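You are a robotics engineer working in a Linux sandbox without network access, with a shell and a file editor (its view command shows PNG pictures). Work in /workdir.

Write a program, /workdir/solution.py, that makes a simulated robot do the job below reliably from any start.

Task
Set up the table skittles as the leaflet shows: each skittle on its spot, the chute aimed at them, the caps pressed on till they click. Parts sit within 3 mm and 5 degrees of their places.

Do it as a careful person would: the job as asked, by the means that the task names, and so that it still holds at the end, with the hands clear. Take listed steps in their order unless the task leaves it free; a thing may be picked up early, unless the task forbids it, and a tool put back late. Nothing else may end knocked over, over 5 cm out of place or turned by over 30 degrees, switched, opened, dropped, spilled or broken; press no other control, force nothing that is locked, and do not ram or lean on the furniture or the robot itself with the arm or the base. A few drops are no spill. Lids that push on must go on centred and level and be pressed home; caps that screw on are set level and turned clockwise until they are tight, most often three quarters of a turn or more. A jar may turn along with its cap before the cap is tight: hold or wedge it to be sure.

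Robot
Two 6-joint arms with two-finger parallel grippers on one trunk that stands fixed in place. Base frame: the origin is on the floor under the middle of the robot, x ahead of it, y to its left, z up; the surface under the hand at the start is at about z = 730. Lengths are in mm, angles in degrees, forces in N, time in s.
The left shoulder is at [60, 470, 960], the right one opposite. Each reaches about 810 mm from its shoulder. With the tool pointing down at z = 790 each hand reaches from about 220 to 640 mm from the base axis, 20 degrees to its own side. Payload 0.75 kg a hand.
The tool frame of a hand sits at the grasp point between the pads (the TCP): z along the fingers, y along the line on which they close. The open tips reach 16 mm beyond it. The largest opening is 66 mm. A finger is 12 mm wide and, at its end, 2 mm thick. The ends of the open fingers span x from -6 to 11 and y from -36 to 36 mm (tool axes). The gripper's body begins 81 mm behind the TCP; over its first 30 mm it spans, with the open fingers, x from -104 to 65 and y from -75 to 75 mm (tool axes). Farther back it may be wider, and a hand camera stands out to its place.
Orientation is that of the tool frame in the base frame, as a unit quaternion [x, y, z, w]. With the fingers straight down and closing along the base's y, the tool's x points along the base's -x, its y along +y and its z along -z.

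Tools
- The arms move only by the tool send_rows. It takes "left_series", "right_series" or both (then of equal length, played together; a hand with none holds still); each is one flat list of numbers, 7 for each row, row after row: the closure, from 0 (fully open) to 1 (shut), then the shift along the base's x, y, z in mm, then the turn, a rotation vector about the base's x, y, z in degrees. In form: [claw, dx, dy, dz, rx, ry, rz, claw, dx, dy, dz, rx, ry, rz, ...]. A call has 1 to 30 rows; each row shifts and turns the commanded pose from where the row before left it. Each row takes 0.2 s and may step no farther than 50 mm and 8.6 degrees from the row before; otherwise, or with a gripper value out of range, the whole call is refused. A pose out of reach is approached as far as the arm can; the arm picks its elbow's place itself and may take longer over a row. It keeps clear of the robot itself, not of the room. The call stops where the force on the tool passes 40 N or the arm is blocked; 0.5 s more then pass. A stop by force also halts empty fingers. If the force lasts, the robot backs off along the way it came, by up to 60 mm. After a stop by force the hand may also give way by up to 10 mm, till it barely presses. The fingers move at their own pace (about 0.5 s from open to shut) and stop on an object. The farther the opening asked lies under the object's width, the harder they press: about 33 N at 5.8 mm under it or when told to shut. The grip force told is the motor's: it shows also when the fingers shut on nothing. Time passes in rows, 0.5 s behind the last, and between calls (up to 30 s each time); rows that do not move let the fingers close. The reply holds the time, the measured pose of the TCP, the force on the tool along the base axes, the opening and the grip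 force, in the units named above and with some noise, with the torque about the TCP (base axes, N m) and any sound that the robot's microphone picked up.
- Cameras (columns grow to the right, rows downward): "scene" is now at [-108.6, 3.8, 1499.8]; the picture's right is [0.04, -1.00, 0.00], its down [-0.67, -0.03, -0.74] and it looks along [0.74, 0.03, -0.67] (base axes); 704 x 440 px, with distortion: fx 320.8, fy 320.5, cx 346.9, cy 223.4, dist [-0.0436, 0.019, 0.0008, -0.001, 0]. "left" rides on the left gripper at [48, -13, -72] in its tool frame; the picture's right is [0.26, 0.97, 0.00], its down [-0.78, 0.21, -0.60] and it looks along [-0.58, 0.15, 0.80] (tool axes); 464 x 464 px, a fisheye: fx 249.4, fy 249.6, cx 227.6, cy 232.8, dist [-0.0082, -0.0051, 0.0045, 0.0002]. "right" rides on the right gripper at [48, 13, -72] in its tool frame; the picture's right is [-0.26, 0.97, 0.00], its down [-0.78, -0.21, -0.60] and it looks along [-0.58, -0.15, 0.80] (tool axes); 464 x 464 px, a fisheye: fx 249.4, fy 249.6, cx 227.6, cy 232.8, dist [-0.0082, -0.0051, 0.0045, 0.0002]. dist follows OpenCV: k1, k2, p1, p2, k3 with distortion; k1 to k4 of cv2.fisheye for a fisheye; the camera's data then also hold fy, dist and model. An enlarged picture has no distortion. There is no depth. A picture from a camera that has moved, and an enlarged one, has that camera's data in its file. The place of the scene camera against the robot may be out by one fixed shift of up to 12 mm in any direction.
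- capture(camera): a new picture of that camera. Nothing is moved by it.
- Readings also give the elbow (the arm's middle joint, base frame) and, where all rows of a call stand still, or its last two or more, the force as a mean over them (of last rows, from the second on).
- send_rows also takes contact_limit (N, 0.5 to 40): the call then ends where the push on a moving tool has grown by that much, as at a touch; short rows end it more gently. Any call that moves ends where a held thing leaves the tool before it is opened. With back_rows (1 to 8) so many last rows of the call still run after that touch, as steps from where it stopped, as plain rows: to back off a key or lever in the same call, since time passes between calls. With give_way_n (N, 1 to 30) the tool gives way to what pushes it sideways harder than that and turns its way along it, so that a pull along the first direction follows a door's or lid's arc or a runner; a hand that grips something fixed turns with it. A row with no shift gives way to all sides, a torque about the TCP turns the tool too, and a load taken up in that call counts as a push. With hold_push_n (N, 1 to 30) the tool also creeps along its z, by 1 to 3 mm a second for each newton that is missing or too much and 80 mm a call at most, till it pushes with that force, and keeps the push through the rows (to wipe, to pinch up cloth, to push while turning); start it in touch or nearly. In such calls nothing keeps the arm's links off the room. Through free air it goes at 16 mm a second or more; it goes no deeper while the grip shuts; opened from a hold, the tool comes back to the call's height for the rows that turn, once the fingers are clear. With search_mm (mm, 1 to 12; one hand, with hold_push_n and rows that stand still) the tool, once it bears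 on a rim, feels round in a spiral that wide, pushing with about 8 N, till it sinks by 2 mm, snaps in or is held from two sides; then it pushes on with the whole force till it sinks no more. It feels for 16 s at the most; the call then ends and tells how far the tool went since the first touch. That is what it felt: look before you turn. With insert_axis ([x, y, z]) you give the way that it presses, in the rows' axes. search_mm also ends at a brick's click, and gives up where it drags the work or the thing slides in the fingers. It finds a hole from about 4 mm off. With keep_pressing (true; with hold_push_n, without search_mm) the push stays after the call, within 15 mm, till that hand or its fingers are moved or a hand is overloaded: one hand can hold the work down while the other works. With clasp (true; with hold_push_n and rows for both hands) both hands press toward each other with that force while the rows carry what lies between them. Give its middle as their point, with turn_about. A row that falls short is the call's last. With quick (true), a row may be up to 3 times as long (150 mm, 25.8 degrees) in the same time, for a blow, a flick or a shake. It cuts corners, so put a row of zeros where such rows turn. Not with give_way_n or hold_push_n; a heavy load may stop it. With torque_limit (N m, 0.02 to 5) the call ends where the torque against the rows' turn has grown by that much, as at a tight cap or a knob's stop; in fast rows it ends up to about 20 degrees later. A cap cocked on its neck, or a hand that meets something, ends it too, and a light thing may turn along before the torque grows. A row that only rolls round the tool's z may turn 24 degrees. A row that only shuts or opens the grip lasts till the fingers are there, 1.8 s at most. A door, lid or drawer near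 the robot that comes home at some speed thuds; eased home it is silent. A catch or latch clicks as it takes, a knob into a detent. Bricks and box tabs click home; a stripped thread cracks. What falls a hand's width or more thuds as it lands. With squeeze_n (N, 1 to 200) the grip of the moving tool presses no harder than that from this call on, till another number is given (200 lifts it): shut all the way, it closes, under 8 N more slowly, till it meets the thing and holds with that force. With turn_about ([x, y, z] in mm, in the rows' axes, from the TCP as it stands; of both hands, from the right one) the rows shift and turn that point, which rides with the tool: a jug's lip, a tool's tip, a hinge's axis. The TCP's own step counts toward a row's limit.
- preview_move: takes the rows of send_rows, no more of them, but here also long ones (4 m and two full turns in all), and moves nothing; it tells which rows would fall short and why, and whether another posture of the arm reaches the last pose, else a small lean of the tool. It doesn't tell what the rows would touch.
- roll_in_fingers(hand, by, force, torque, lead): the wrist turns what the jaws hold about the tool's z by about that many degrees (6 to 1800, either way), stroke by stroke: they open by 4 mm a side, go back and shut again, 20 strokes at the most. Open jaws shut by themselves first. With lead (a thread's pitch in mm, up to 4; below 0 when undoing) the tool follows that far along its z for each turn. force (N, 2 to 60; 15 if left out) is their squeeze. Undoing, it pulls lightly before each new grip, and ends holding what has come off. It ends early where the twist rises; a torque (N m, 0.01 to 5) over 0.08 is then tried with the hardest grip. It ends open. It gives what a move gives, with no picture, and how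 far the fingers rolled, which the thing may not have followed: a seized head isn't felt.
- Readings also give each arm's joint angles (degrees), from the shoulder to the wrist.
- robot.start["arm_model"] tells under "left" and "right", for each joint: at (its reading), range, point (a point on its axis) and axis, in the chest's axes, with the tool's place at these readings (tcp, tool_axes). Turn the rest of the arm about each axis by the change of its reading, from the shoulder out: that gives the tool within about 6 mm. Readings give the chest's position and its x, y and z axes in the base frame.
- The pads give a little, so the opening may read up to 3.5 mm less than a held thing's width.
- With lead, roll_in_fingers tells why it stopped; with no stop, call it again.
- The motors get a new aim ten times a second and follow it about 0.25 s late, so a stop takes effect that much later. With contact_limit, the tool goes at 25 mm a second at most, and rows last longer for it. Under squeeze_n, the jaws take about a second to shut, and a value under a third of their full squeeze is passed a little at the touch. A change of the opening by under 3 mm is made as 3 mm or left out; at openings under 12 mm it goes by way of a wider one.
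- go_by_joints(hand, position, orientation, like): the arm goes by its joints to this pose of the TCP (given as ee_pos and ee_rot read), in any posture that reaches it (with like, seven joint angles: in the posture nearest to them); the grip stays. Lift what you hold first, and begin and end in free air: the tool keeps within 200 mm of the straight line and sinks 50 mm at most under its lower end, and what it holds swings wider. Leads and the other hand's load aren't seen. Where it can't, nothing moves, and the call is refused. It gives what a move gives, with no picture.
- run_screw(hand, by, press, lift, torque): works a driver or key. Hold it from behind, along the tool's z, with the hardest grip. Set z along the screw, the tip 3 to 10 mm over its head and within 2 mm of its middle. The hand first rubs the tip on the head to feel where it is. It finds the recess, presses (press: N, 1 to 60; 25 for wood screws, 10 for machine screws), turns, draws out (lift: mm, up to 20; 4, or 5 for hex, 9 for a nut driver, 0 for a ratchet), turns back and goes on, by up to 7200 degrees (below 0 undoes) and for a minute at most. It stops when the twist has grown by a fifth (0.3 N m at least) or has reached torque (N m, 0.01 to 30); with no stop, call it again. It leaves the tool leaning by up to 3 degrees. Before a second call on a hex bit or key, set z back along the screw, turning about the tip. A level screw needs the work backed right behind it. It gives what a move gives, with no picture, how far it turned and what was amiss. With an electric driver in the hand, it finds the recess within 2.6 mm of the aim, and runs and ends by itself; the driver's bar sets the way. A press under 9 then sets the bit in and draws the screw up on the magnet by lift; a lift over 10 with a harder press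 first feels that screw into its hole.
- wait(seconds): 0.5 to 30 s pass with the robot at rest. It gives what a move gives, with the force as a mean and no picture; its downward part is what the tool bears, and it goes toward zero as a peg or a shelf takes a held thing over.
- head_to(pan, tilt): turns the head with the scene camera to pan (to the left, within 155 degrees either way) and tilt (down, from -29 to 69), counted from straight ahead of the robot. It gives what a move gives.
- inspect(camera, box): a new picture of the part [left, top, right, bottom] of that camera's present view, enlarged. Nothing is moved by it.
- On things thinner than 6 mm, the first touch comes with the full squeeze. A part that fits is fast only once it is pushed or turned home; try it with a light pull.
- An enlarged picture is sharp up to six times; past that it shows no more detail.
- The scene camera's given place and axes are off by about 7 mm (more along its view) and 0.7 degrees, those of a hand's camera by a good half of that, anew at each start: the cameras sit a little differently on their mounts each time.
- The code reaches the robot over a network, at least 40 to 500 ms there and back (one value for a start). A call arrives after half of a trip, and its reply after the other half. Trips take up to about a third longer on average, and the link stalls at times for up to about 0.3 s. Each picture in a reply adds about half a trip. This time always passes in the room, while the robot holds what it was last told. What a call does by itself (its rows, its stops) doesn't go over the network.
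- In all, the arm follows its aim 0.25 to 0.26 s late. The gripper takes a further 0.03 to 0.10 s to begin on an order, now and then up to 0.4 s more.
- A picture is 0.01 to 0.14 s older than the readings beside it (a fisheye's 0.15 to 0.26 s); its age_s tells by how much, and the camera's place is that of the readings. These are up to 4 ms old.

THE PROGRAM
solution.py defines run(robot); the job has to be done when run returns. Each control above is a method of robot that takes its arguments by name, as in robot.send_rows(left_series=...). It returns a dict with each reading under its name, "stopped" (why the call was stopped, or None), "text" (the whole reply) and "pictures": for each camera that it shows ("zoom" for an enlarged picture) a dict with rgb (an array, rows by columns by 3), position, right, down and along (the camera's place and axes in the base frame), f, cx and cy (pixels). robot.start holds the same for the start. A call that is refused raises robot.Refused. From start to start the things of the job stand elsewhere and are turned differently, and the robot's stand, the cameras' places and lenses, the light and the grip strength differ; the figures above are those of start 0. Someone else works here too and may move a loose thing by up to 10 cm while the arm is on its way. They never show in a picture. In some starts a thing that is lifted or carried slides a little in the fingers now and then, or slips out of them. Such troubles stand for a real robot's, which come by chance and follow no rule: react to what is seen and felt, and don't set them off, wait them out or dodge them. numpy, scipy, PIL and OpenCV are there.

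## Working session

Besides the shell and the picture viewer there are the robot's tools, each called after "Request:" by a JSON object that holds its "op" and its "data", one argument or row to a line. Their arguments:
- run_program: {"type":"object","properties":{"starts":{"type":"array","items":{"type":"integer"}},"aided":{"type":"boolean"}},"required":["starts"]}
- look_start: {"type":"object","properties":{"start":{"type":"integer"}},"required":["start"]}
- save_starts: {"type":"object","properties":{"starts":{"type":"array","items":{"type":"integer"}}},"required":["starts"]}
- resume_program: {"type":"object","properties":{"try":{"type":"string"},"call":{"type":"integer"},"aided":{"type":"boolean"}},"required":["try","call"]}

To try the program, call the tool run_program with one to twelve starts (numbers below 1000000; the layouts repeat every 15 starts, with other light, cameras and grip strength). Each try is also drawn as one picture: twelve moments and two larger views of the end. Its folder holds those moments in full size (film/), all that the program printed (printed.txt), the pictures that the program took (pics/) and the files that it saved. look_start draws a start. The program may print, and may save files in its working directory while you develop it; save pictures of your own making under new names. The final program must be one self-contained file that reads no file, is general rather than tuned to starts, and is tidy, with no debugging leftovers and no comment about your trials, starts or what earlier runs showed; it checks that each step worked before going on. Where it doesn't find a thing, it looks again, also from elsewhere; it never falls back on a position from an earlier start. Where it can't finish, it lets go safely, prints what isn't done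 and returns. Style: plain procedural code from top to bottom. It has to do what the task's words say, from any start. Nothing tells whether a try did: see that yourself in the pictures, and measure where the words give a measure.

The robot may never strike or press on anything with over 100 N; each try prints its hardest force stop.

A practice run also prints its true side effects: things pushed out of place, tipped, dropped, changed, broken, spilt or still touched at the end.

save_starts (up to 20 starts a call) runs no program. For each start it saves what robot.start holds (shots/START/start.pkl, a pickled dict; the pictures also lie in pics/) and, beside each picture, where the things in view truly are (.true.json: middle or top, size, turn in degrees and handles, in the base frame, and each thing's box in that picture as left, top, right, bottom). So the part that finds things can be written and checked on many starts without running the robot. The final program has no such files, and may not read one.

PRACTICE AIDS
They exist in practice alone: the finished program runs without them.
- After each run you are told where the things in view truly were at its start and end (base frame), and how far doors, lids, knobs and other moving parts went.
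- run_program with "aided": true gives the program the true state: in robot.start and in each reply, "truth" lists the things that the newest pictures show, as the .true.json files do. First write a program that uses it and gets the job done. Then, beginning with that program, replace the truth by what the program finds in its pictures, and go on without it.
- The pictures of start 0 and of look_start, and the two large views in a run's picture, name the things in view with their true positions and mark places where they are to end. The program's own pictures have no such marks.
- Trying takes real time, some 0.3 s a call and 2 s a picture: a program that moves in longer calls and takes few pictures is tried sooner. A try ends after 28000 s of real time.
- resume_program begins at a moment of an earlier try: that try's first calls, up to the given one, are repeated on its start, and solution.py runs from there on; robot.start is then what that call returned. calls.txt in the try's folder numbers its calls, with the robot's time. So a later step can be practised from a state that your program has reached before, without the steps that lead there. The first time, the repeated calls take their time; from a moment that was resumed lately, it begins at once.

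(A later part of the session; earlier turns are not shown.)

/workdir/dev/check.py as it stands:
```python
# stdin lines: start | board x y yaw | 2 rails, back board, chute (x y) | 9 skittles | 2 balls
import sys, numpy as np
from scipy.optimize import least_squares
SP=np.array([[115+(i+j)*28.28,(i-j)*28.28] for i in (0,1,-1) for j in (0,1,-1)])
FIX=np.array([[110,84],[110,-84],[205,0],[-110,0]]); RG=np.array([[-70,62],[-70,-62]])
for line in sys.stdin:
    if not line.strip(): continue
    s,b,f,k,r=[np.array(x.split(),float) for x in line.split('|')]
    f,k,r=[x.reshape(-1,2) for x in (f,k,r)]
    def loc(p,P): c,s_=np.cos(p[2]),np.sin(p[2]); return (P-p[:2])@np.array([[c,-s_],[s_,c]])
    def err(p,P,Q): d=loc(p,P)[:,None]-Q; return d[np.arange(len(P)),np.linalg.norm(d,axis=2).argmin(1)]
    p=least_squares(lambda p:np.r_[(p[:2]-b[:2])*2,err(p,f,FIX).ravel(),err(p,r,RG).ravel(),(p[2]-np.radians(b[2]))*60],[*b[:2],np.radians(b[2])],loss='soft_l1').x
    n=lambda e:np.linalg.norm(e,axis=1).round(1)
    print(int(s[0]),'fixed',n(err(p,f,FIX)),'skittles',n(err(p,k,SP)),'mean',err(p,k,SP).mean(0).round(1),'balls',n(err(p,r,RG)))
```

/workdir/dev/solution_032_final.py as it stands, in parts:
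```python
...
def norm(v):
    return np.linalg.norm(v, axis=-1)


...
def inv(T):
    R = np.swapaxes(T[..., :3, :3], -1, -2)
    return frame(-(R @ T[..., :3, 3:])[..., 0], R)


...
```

```bash
cd /workdir && cat > dev/truth032.txt <<'E'
172|489 -78 -86|580 -183 412 -193 501 -283 482 33|526 -220 499 -249 440 -197 523 -163 495 -193 470 -224 553 -189 467 -166 494 -137|547 -4 423 -12
173|472 -101 -89|556 -210 389 -212 474 -306 470 11|500 -186 443 -188 445 -245 501 -243 473 -216 473 -272 529 -214 473 -158 415 -216|409 -31 533 -30
174|523 -71 -88|611 -177 444 -184 532 -276 519 40|556 -213 555 -156 529 -243 525 -129 527 -185 471 -188 585 -183 500 -216 498 -158|583 1 459 -4
175|410 -90 -102|468 -216 304 -181 365 -291 432 19|419 -182 407 -238 329 -192 439 -215 385 -204 373 -258 398 -148 364 -168 351 -226|485 -35 364 -9
176|523 -63 -91|606 -173 438 -172 521 -267 524 48|522 -121 579 -178 464 -177 493 -149 521 -178 493 -206 550 -150 552 -205 520 -235|586 7 462 8
177|415 -60 -92|495 -172 327 -167 408 -265 418 51|468 -178 384 -146 355 -174 438 -204 411 -175 381 -202 441 -148 411 -231 413 -119|355 12 479 8
178|516 -86 -91|597 -198 429 -193 511 -291 517 25|515 -145 486 -172 457 -200 541 -173 512 -200 542 -229 569 -201 485 -228 512 -258|455 -14 579 -17
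179|525 -70 -90|608 -181 441 -181 525 -276 524 40|552 -156 523 -242 468 -184 524 -129 525 -184 553 -213 581 -185 498 -157 496 -215|587 0 463 0
180|525 -70 -90|609 -180 441 -180 524 -275 524 41|552 -214 523 -128 495 -213 552 -157 523 -185 523 -241 498 -157 582 -185 467 -185|463 0 587 0
181|521 -71 -91|603 -183 435 -179 517 -276 524 40|490 -158 546 -215 519 -129 575 -186 518 -186 461 -185 548 -157 489 -214 518 -242|584 -2 460 0
182|430 -71 78|370 53 534 19 471 130 407 -180|508 30 430 76 397 52 465 96 453 40 486 64 476 8 420 19 443 -14|355 -127 476 -152
183|532 -76 -90|616 -186 448 -186 533 -281 531 35|560 -219 531 -134 474 -192 502 -220 530 -191 560 -163 589 -189 531 -248 504 -163|593 -6 469 -6
E
python dev/check.py < dev/truth032.txt; for s in 172 173 174 175 176 177 178 179 180 181 182 183; do grep -c -i 'snap\|click' runs/032_start$s/calls.txt; done | xargs; head -5 runs/032_start172/calls.txt; cmp solution.py runs/032_start172/solution.py && echo same
```

```text
172 fixed [0.5 0.2 0.6 1.2] skittles [0.7 0.5 0.9 0.5 1.1 1.4 0.6 1.  1.6] mean [0.4 0.3] balls [0.5 0.2]
173 fixed [0.9 0.3 0.2 1.9] skittles [1.5 1.4 0.6 0.9 0.2 0.7 1.3 1.4 1.5] mean [-0.5 -0.5] balls [0.5 0.1]
174 fixed [0.8 0.3 0.6 1. ] skittles [1.3 0.5 1.3 0.7 1.2 0.4 0.8 1.1 0.9] mean [-0.2 -0.6] balls [0.7 0.7]
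175 fixed [0.5 1.1 1.1 2. ] skittles [1.  1.8 1.6 1.4 1.4 0.1 1.1 1.1 1.8] mean [0.8 0.1] balls [0.  0.4]
176 fixed [0.4 0.2 0.6 0.6] skittles [0.5 0.5 1.4 0.9 1.  0.6 0.7 2.3 1.7] mean [ 0.1 -0.4] balls [0.3 0.3]
177 fixed [0.5 0.2 0.3 0.9] skittles [1.5 0.5 1.2 0.4 0.2 0.9 1.  1.8 0.8] mean [0.4 0.3] balls [0.2 0.1]
178 fixed [0.4 0.8 0.3 1.3] skittles [1.1 0.7 0.8 0.9 1.2 1.5 1.1 1.  0.8] mean [-0.   0.2] balls [0.4 0.2]
179 fixed [1.1 0.7 0.7 0.8] skittles [1.5 1.9 1.3 0.9 1.3 0.6 0.5 1.4 1.6] mean [-0.3 -0.4] balls [0.3 0.4]
180 fixed [0.2 0.3 0.7 1.3] skittles [1.3 1.8 1.5 1.1 1.8 1.8 1.5 0.7 1.2] mean [ 0.1 -0.9] balls [0.2 0.1]
181 fixed [0.5 0.3 0.1 1.2] skittles [1.4 0.5 1.  1.1 0.8 1.2 1.3 1.  0.6] mean [-0.1 -0.5] balls [0.4 0.5]
182 fixed [0.6 0.6 0.5 1.2] skittles [0.4 1.6 1.1 0.9 1.4 0.8 1.  0.6 1.4] mean [-0.2 -0.1] balls [0.2 0.4]
183 fixed [0.5 0.4 0.4 0.9] skittles [0.6 1.  1.9 2.2 2.2 0.6 1.7 1.6 0.3] mean [ 0.1 -1. ] balls [0.5 0.4]
0 0 0 0 0 0 0 0 0 0 0 0
1 2.3 s go_by_joints
2 4.2 s go_by_joints
3 5.5 s head_to
4 5.5 s capture
5 5.7 s inspect
same
```

View /workdir/runs/032_start181/film.png

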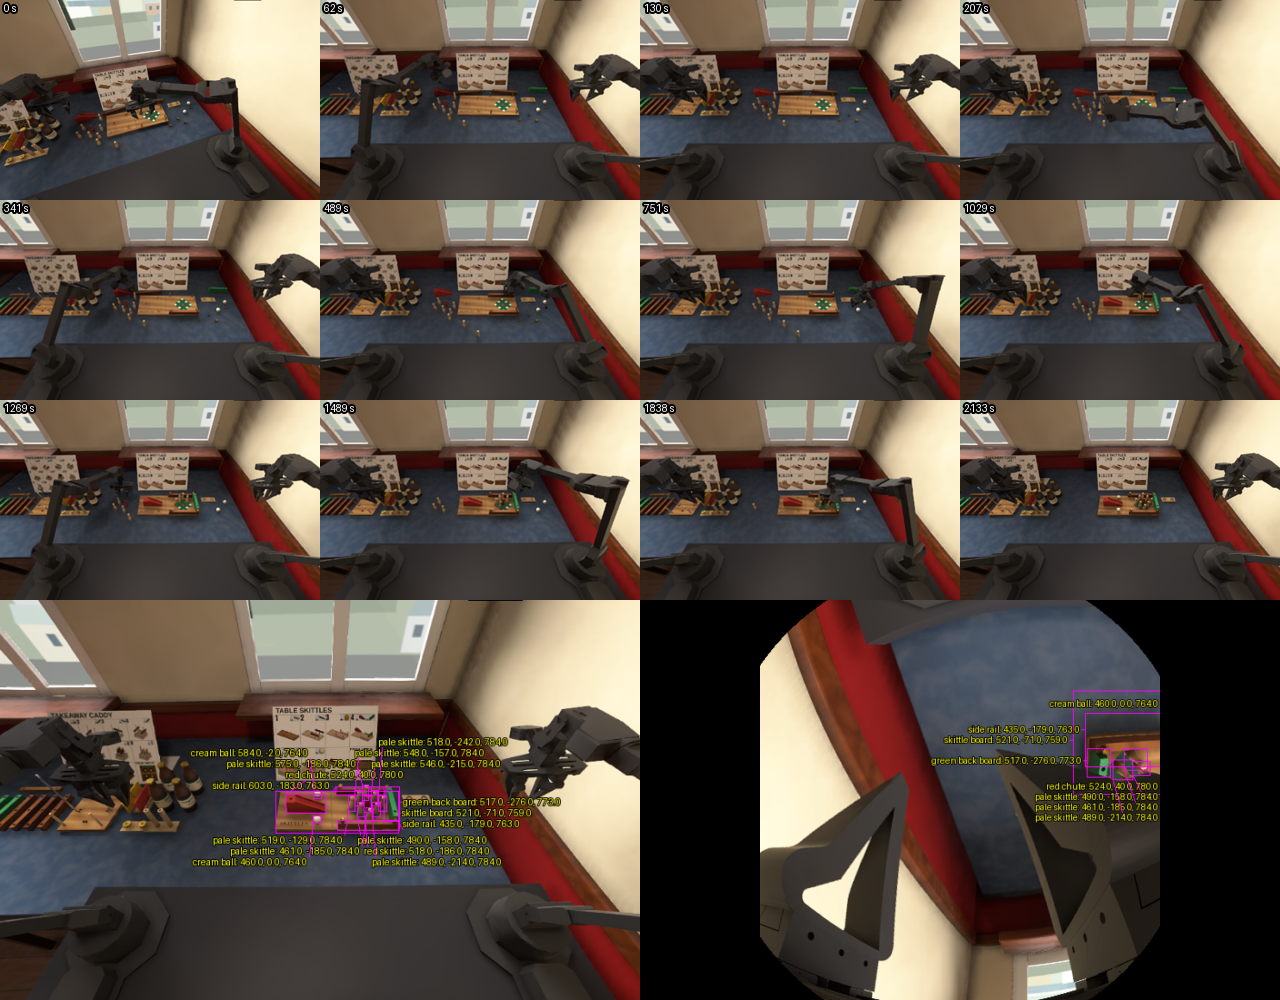

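```bash
cd /workdir && ls runs/032_start181/pics | tail -6; ls runs/032_start181/pics | wc -l; cat runs/032_start181/pics/$(ls runs/032_start181/pics | grep json | tail -1); tail -4 runs/032_start181/calls.txt
```

```text
983_right.json
983_right.png
991_right.json
991_right.png
998_right.json
998_right.png
584
{"position": [588.9, -63.2, 848.0], "right": [-0.2859, -0.8145, -0.5049], "down": [-0.9542, 0.193, 0.2288], "along": [-0.0889, 0.5471, -0.8324], "f": 249.4, "cx": 227.6, "cy": 232.8, "fy": 249.6, "dist": [-0.0082, -0.0051, 0.0045, 0.0002], "model": "fisheye", "age_s": 0.175}991 2131.4 s send_rows
992 2132.3 s go_by_joints
993 2132.4 s inspect
994 2132.5 s inspect
```

```bash
cd /workdir && ls runs/032_start181/pics | sort -n | tail -6; cat > dev/ends.py <<'E'
import sys, glob, json, os, re, numpy as np, cv2
run, truth = sys.argv[1], sys.argv[2]
tiles=[]
for line in open(truth):
    s,b=line.split('|')[:2]; x,y,yaw=map(float,b.split()); a=np.radians(yaw)
    d=f'runs/{run}_start{s}/pics/'
    z=sorted([f for f in os.listdir(d) if 'zoom' in f and f.endswith('png')],key=lambda f:int(f.split('_')[0]))[-2:]
    # render a virtual camera looking at the board's business end from the two zooms
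    c=np.array([x+60*np.cos(a),y+60*np.sin(a),770]); W,H=640,400; out=np.zeros((H,W,3),np.uint8)
    for f in z:
        j=json.load(open(d+f[:-3]+'json')); im=cv2.imread(d+f)
        R=np.array([j['right'],j['down'],j['along']]); p=np.array(j['position'])
        al=(c-p)/np.linalg.norm(c-p); r=np.cross(al,[0,0,1]); r/=np.linalg.norm(r); dn=np.cross(al,r); F=W/440*np.linalg.norm(c-p)
        K=np.array([[j['f'],0,j['cx']],[0,j.get('fy',j['f']),j['cy']],[0,0,1]]); V=np.array([[F,0,W/2],[0,F,H/2],[0,0,1]])
        M=V@np.array([r,dn,al])@R.T@np.linalg.inv(K)
        w=cv2.warpPerspective(im,M,(W,H),flags=cv2.INTER_CUBIC); m=cv2.erode(cv2.warpPerspective(np.ones(im.shape[:2],np.uint8),M,(W,H)),np.ones((5,5)))>0
        out[m]=w[m]
    cv2.putText(out,s,(8,28),0,0.9,(0,255,255),2); tiles.append(out)
for k in range(0,len(tiles),6):
    t=tiles[k:k+6]; t+= [0*t[0]]*(6-len(t))
    cv2.imwrite(f'v/ends{k//6}.jpg',np.vstack([np.hstack(t[i:i+2]) for i in (0,2,4)]),[1,92])
E
python dev/ends.py 032 dev/truth032.txt; ls v/ends*
```

```text
1049_right.json
1049_right.png
1053_zoom.json
1053_zoom.png
1054_zoom.json
1054_zoom.png
v/ends0.jpg
v/ends1.jpg
```

View /workdir/v/ends0.jpg

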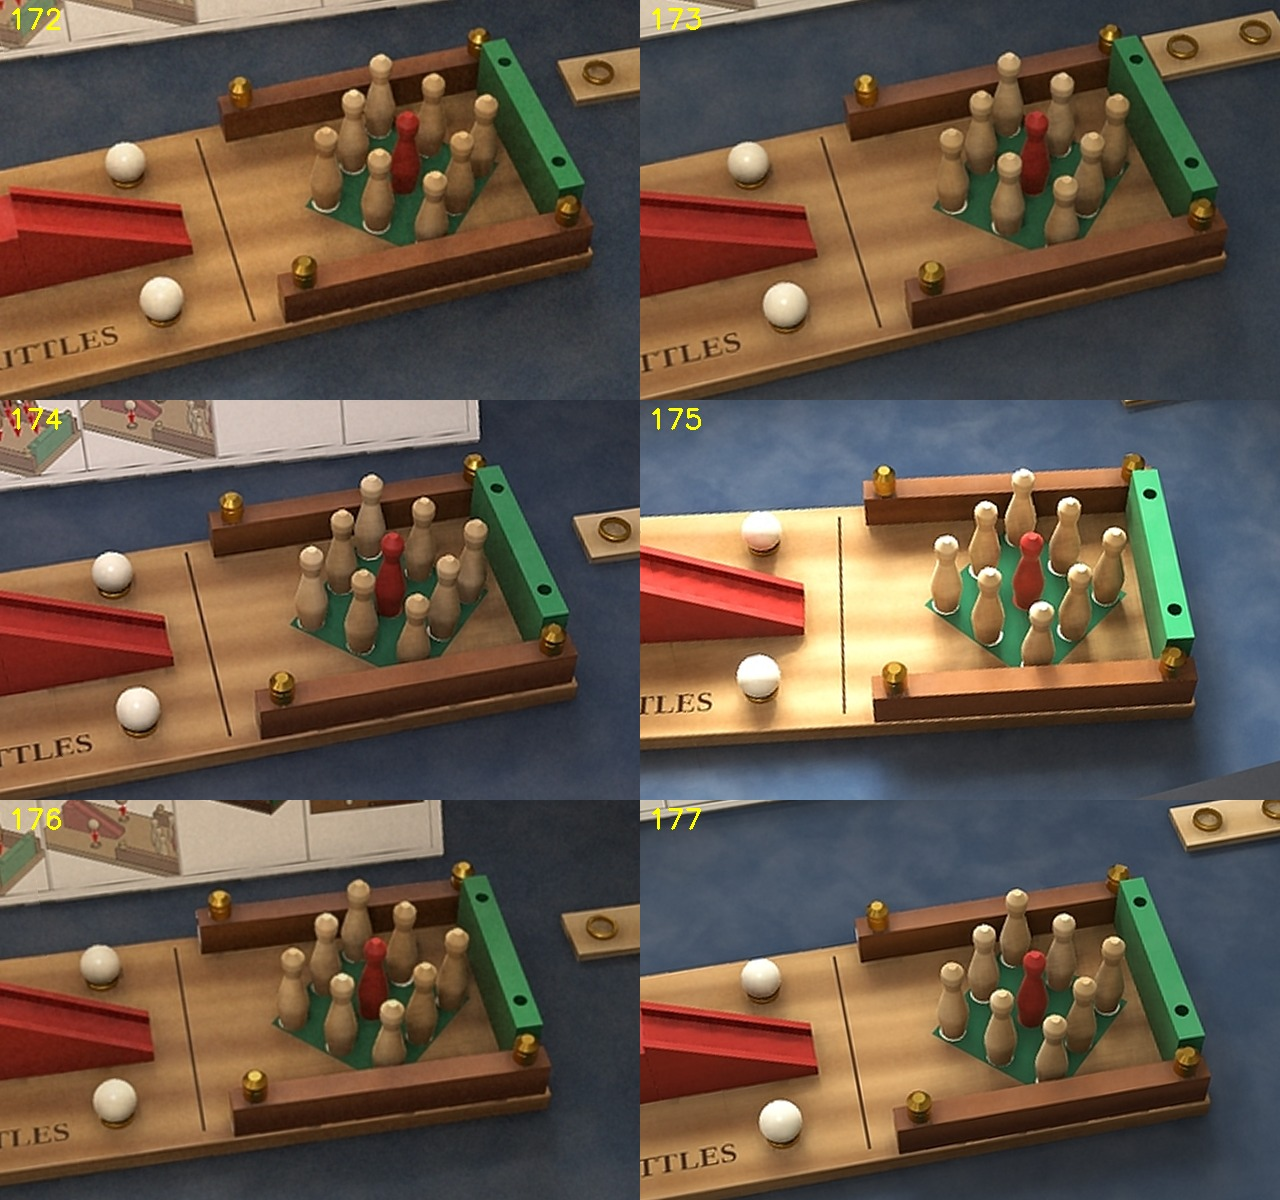

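View /workdir/v/ends1.jpg

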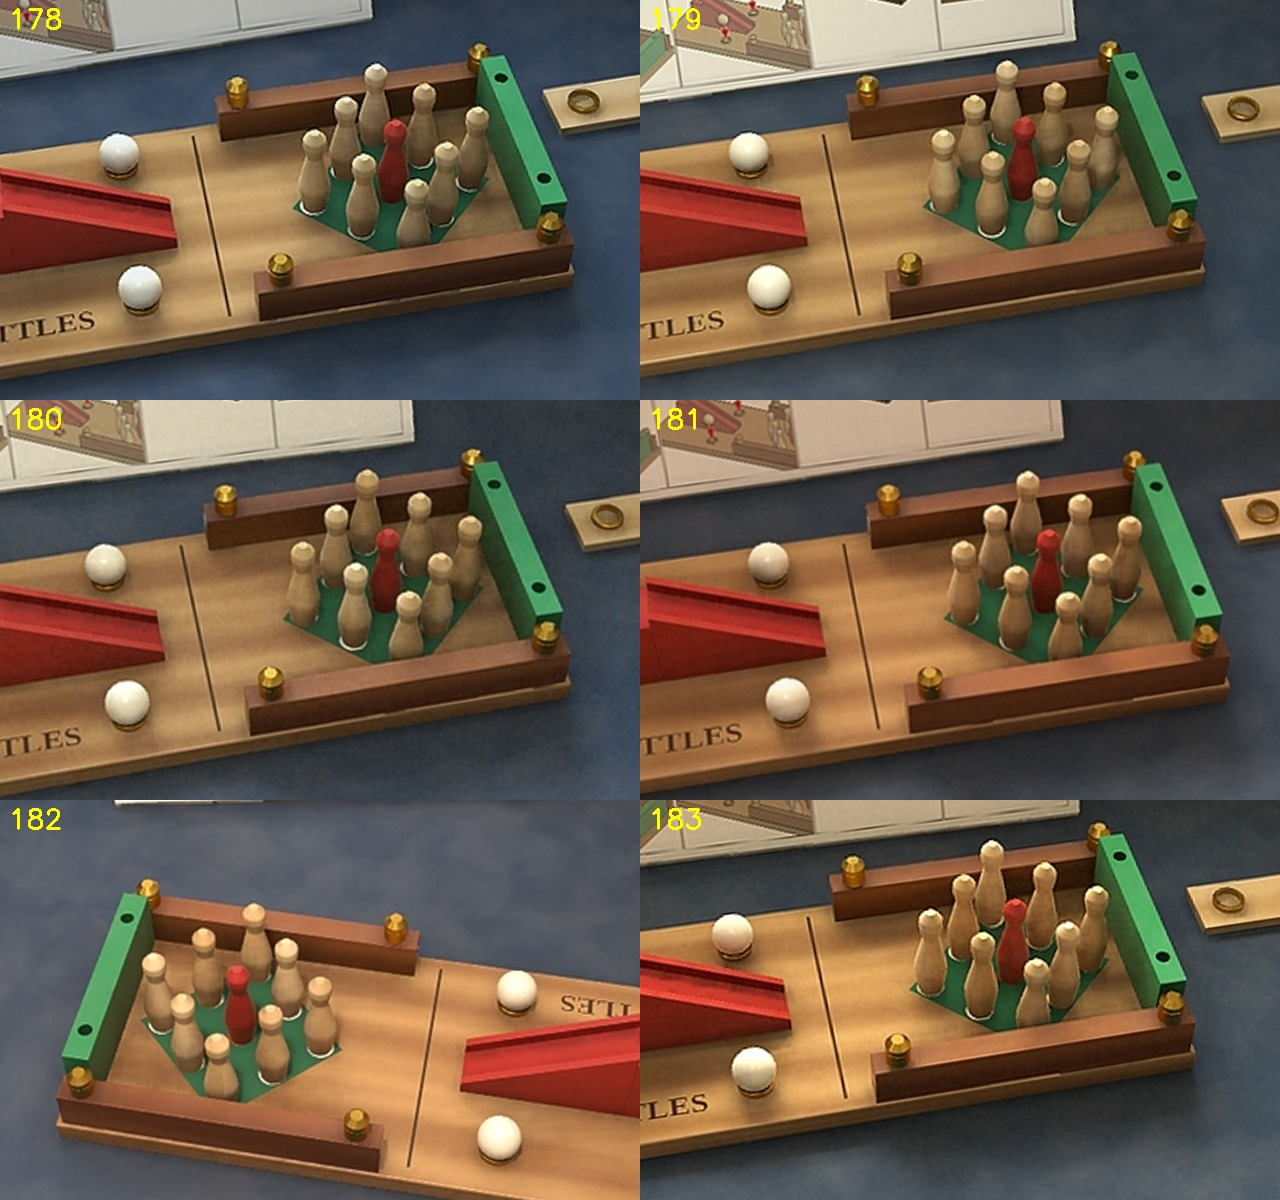

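```bash
cd /workdir && cat > dev/steps.py <<'E'
import sys, json, os, numpy as np, cv2
run, truth, starts = sys.argv[1], sys.argv[2], sys.argv[4:]
rows=[]
for line in open(truth):
    s,b=line.split('|')[:2]
    if s not in starts: continue
    x,y,yaw=map(float,b.split()); a=np.radians(yaw); d=f'runs/{run}_start{s}/pics/'
    z=sorted([f for f in os.listdir(d) if 'zoom' in f and f.endswith('png')],key=lambda f:int(f.split('_')[0]))[-32:]
    c=np.array([x+115*np.cos(a),y+115*np.sin(a),775]); W,H=190,160; tiles=[]
    for pair in zip(z[::2],z[1::2]):
        out=np.zeros((H,W,3),np.uint8)
        for f in pair:
            j=json.load(open(d+f[:-3]+'json')); im=cv2.imread(d+f)
            R=np.array([j['right'],j['down'],j['along']]); p=np.array(j['position'])
            al=(c-p)/np.linalg.norm(c-p); r=np.cross(al,[0,0,1]); r/=np.linalg.norm(r); dn=np.cross(al,r); F=W/230*np.linalg.norm(c-p)
            K=np.array([[j['f'],0,j['cx']],[0,j.get('fy',j['f']),j['cy']],[0,0,1]]); V=np.array([[F,0,W/2],[0,F,H/2],[0,0,1]])
            M=V@np.array([r,dn,al])@R.T@np.linalg.inv(K)
            w=cv2.warpPerspective(im,M,(W,H)); m=cv2.erode(cv2.warpPerspective(np.ones(im.shape[:2],np.uint8),M,(W,H)),np.ones((5,5)))>0
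            out[m]=w[m]
        cv2.putText(out,s+':'+pair[0].split('_')[0],(3,12),0,0.4,(0,255,255),1); tiles.append(out)
    rows+=[np.hstack(tiles[:8]),np.hstack(tiles[8:])]
cv2.imwrite(sys.argv[3],np.vstack(rows),[1,92])
E
python dev/steps.py 032 dev/truth032.txt v/st0.jpg 172 175 176 177; python dev/steps.py 032 dev/truth032.txt v/st1.jpg 178 180 181 183; cat runs/032_start*/printed.txt | sort | uniq -c
```

```text
      1 the cap is not where it was seen
     18 the pale skittle does not sit in its place
      1 the pale skittle has slid in the fingers
      1 the red skittle does not sit in its place
     12 the skittles are set up
```

View /workdir/v/st0.jpg

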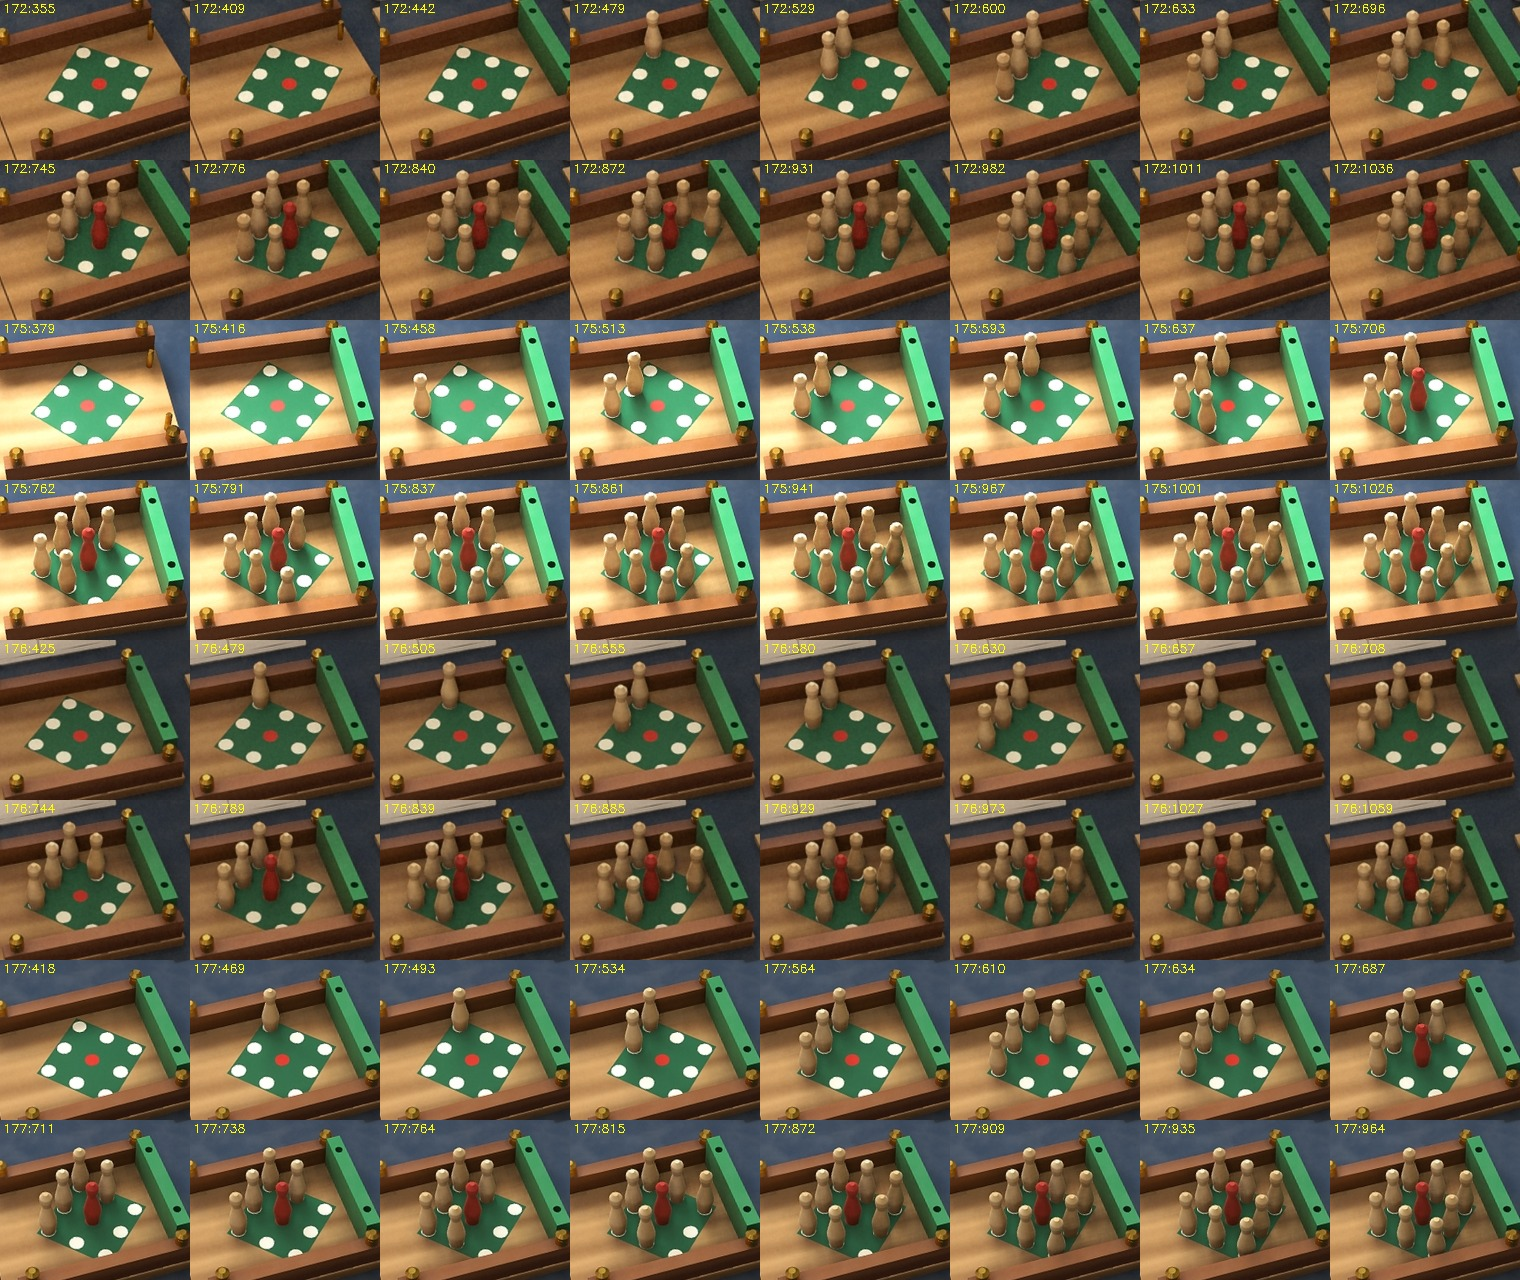

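View /workdir/v/st1.jpg

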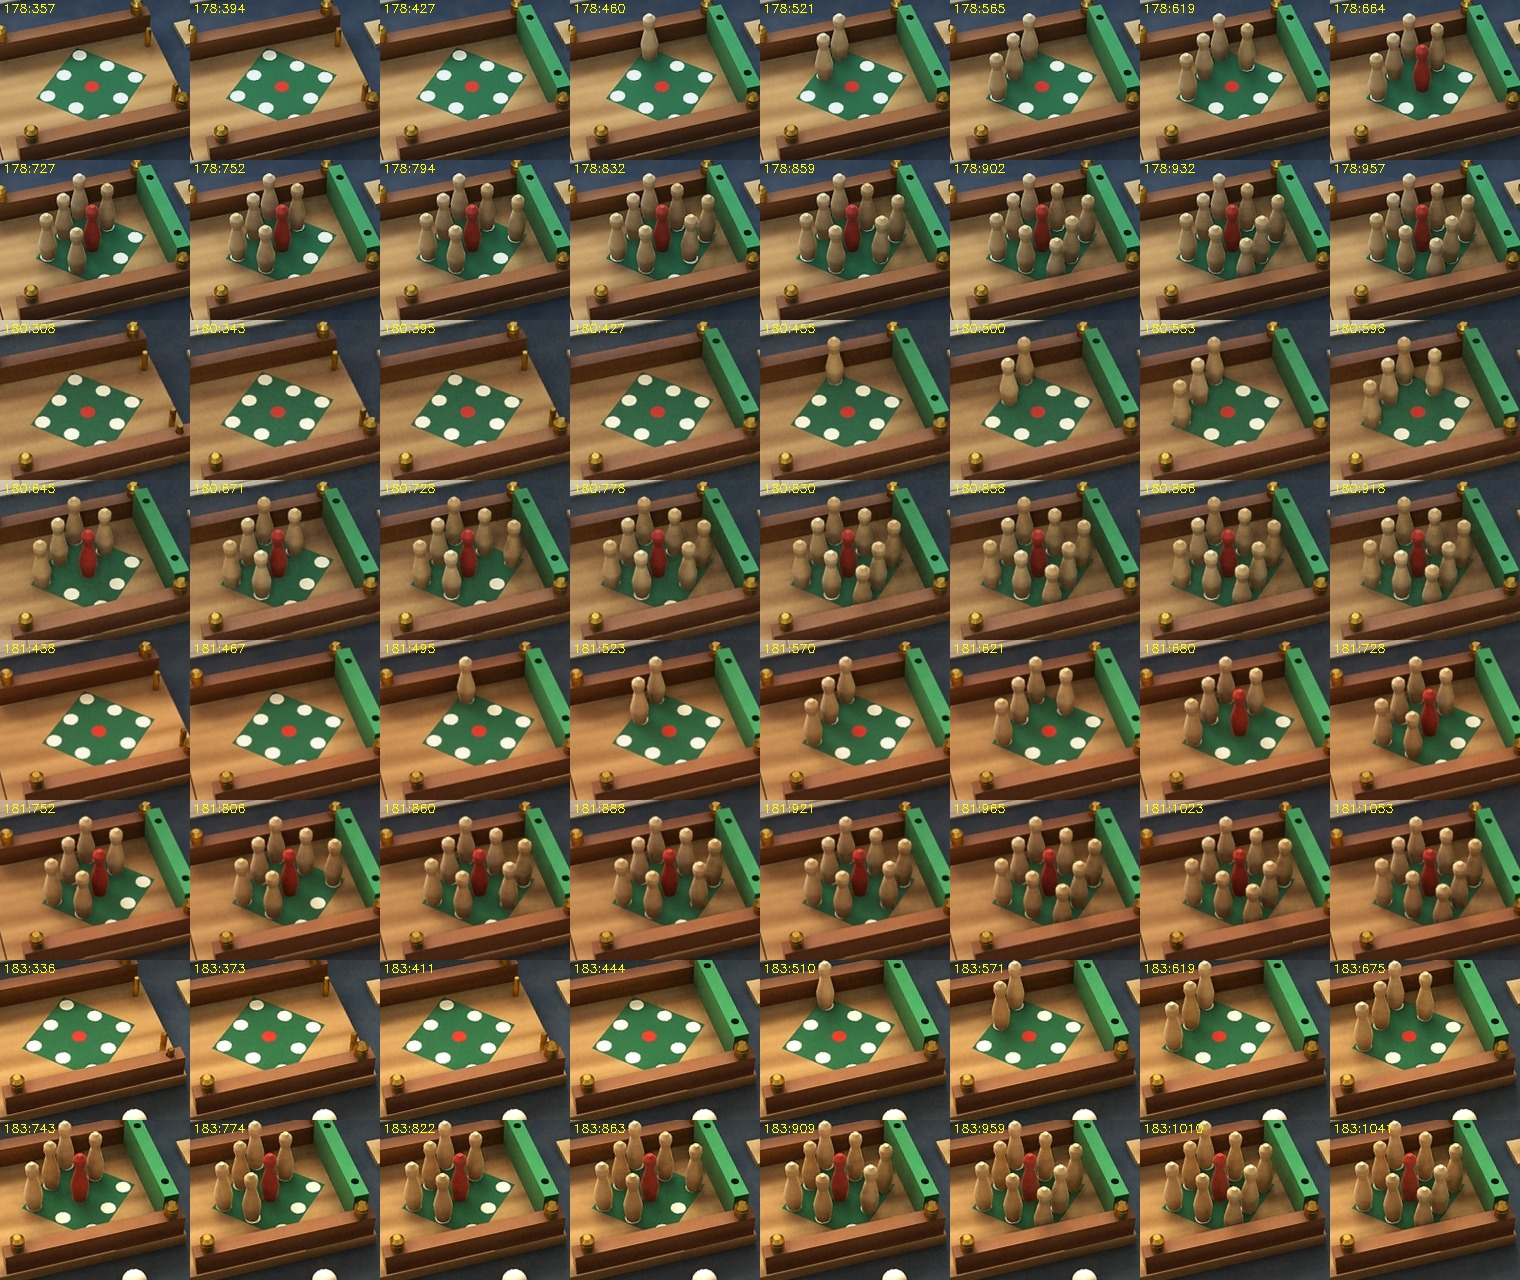

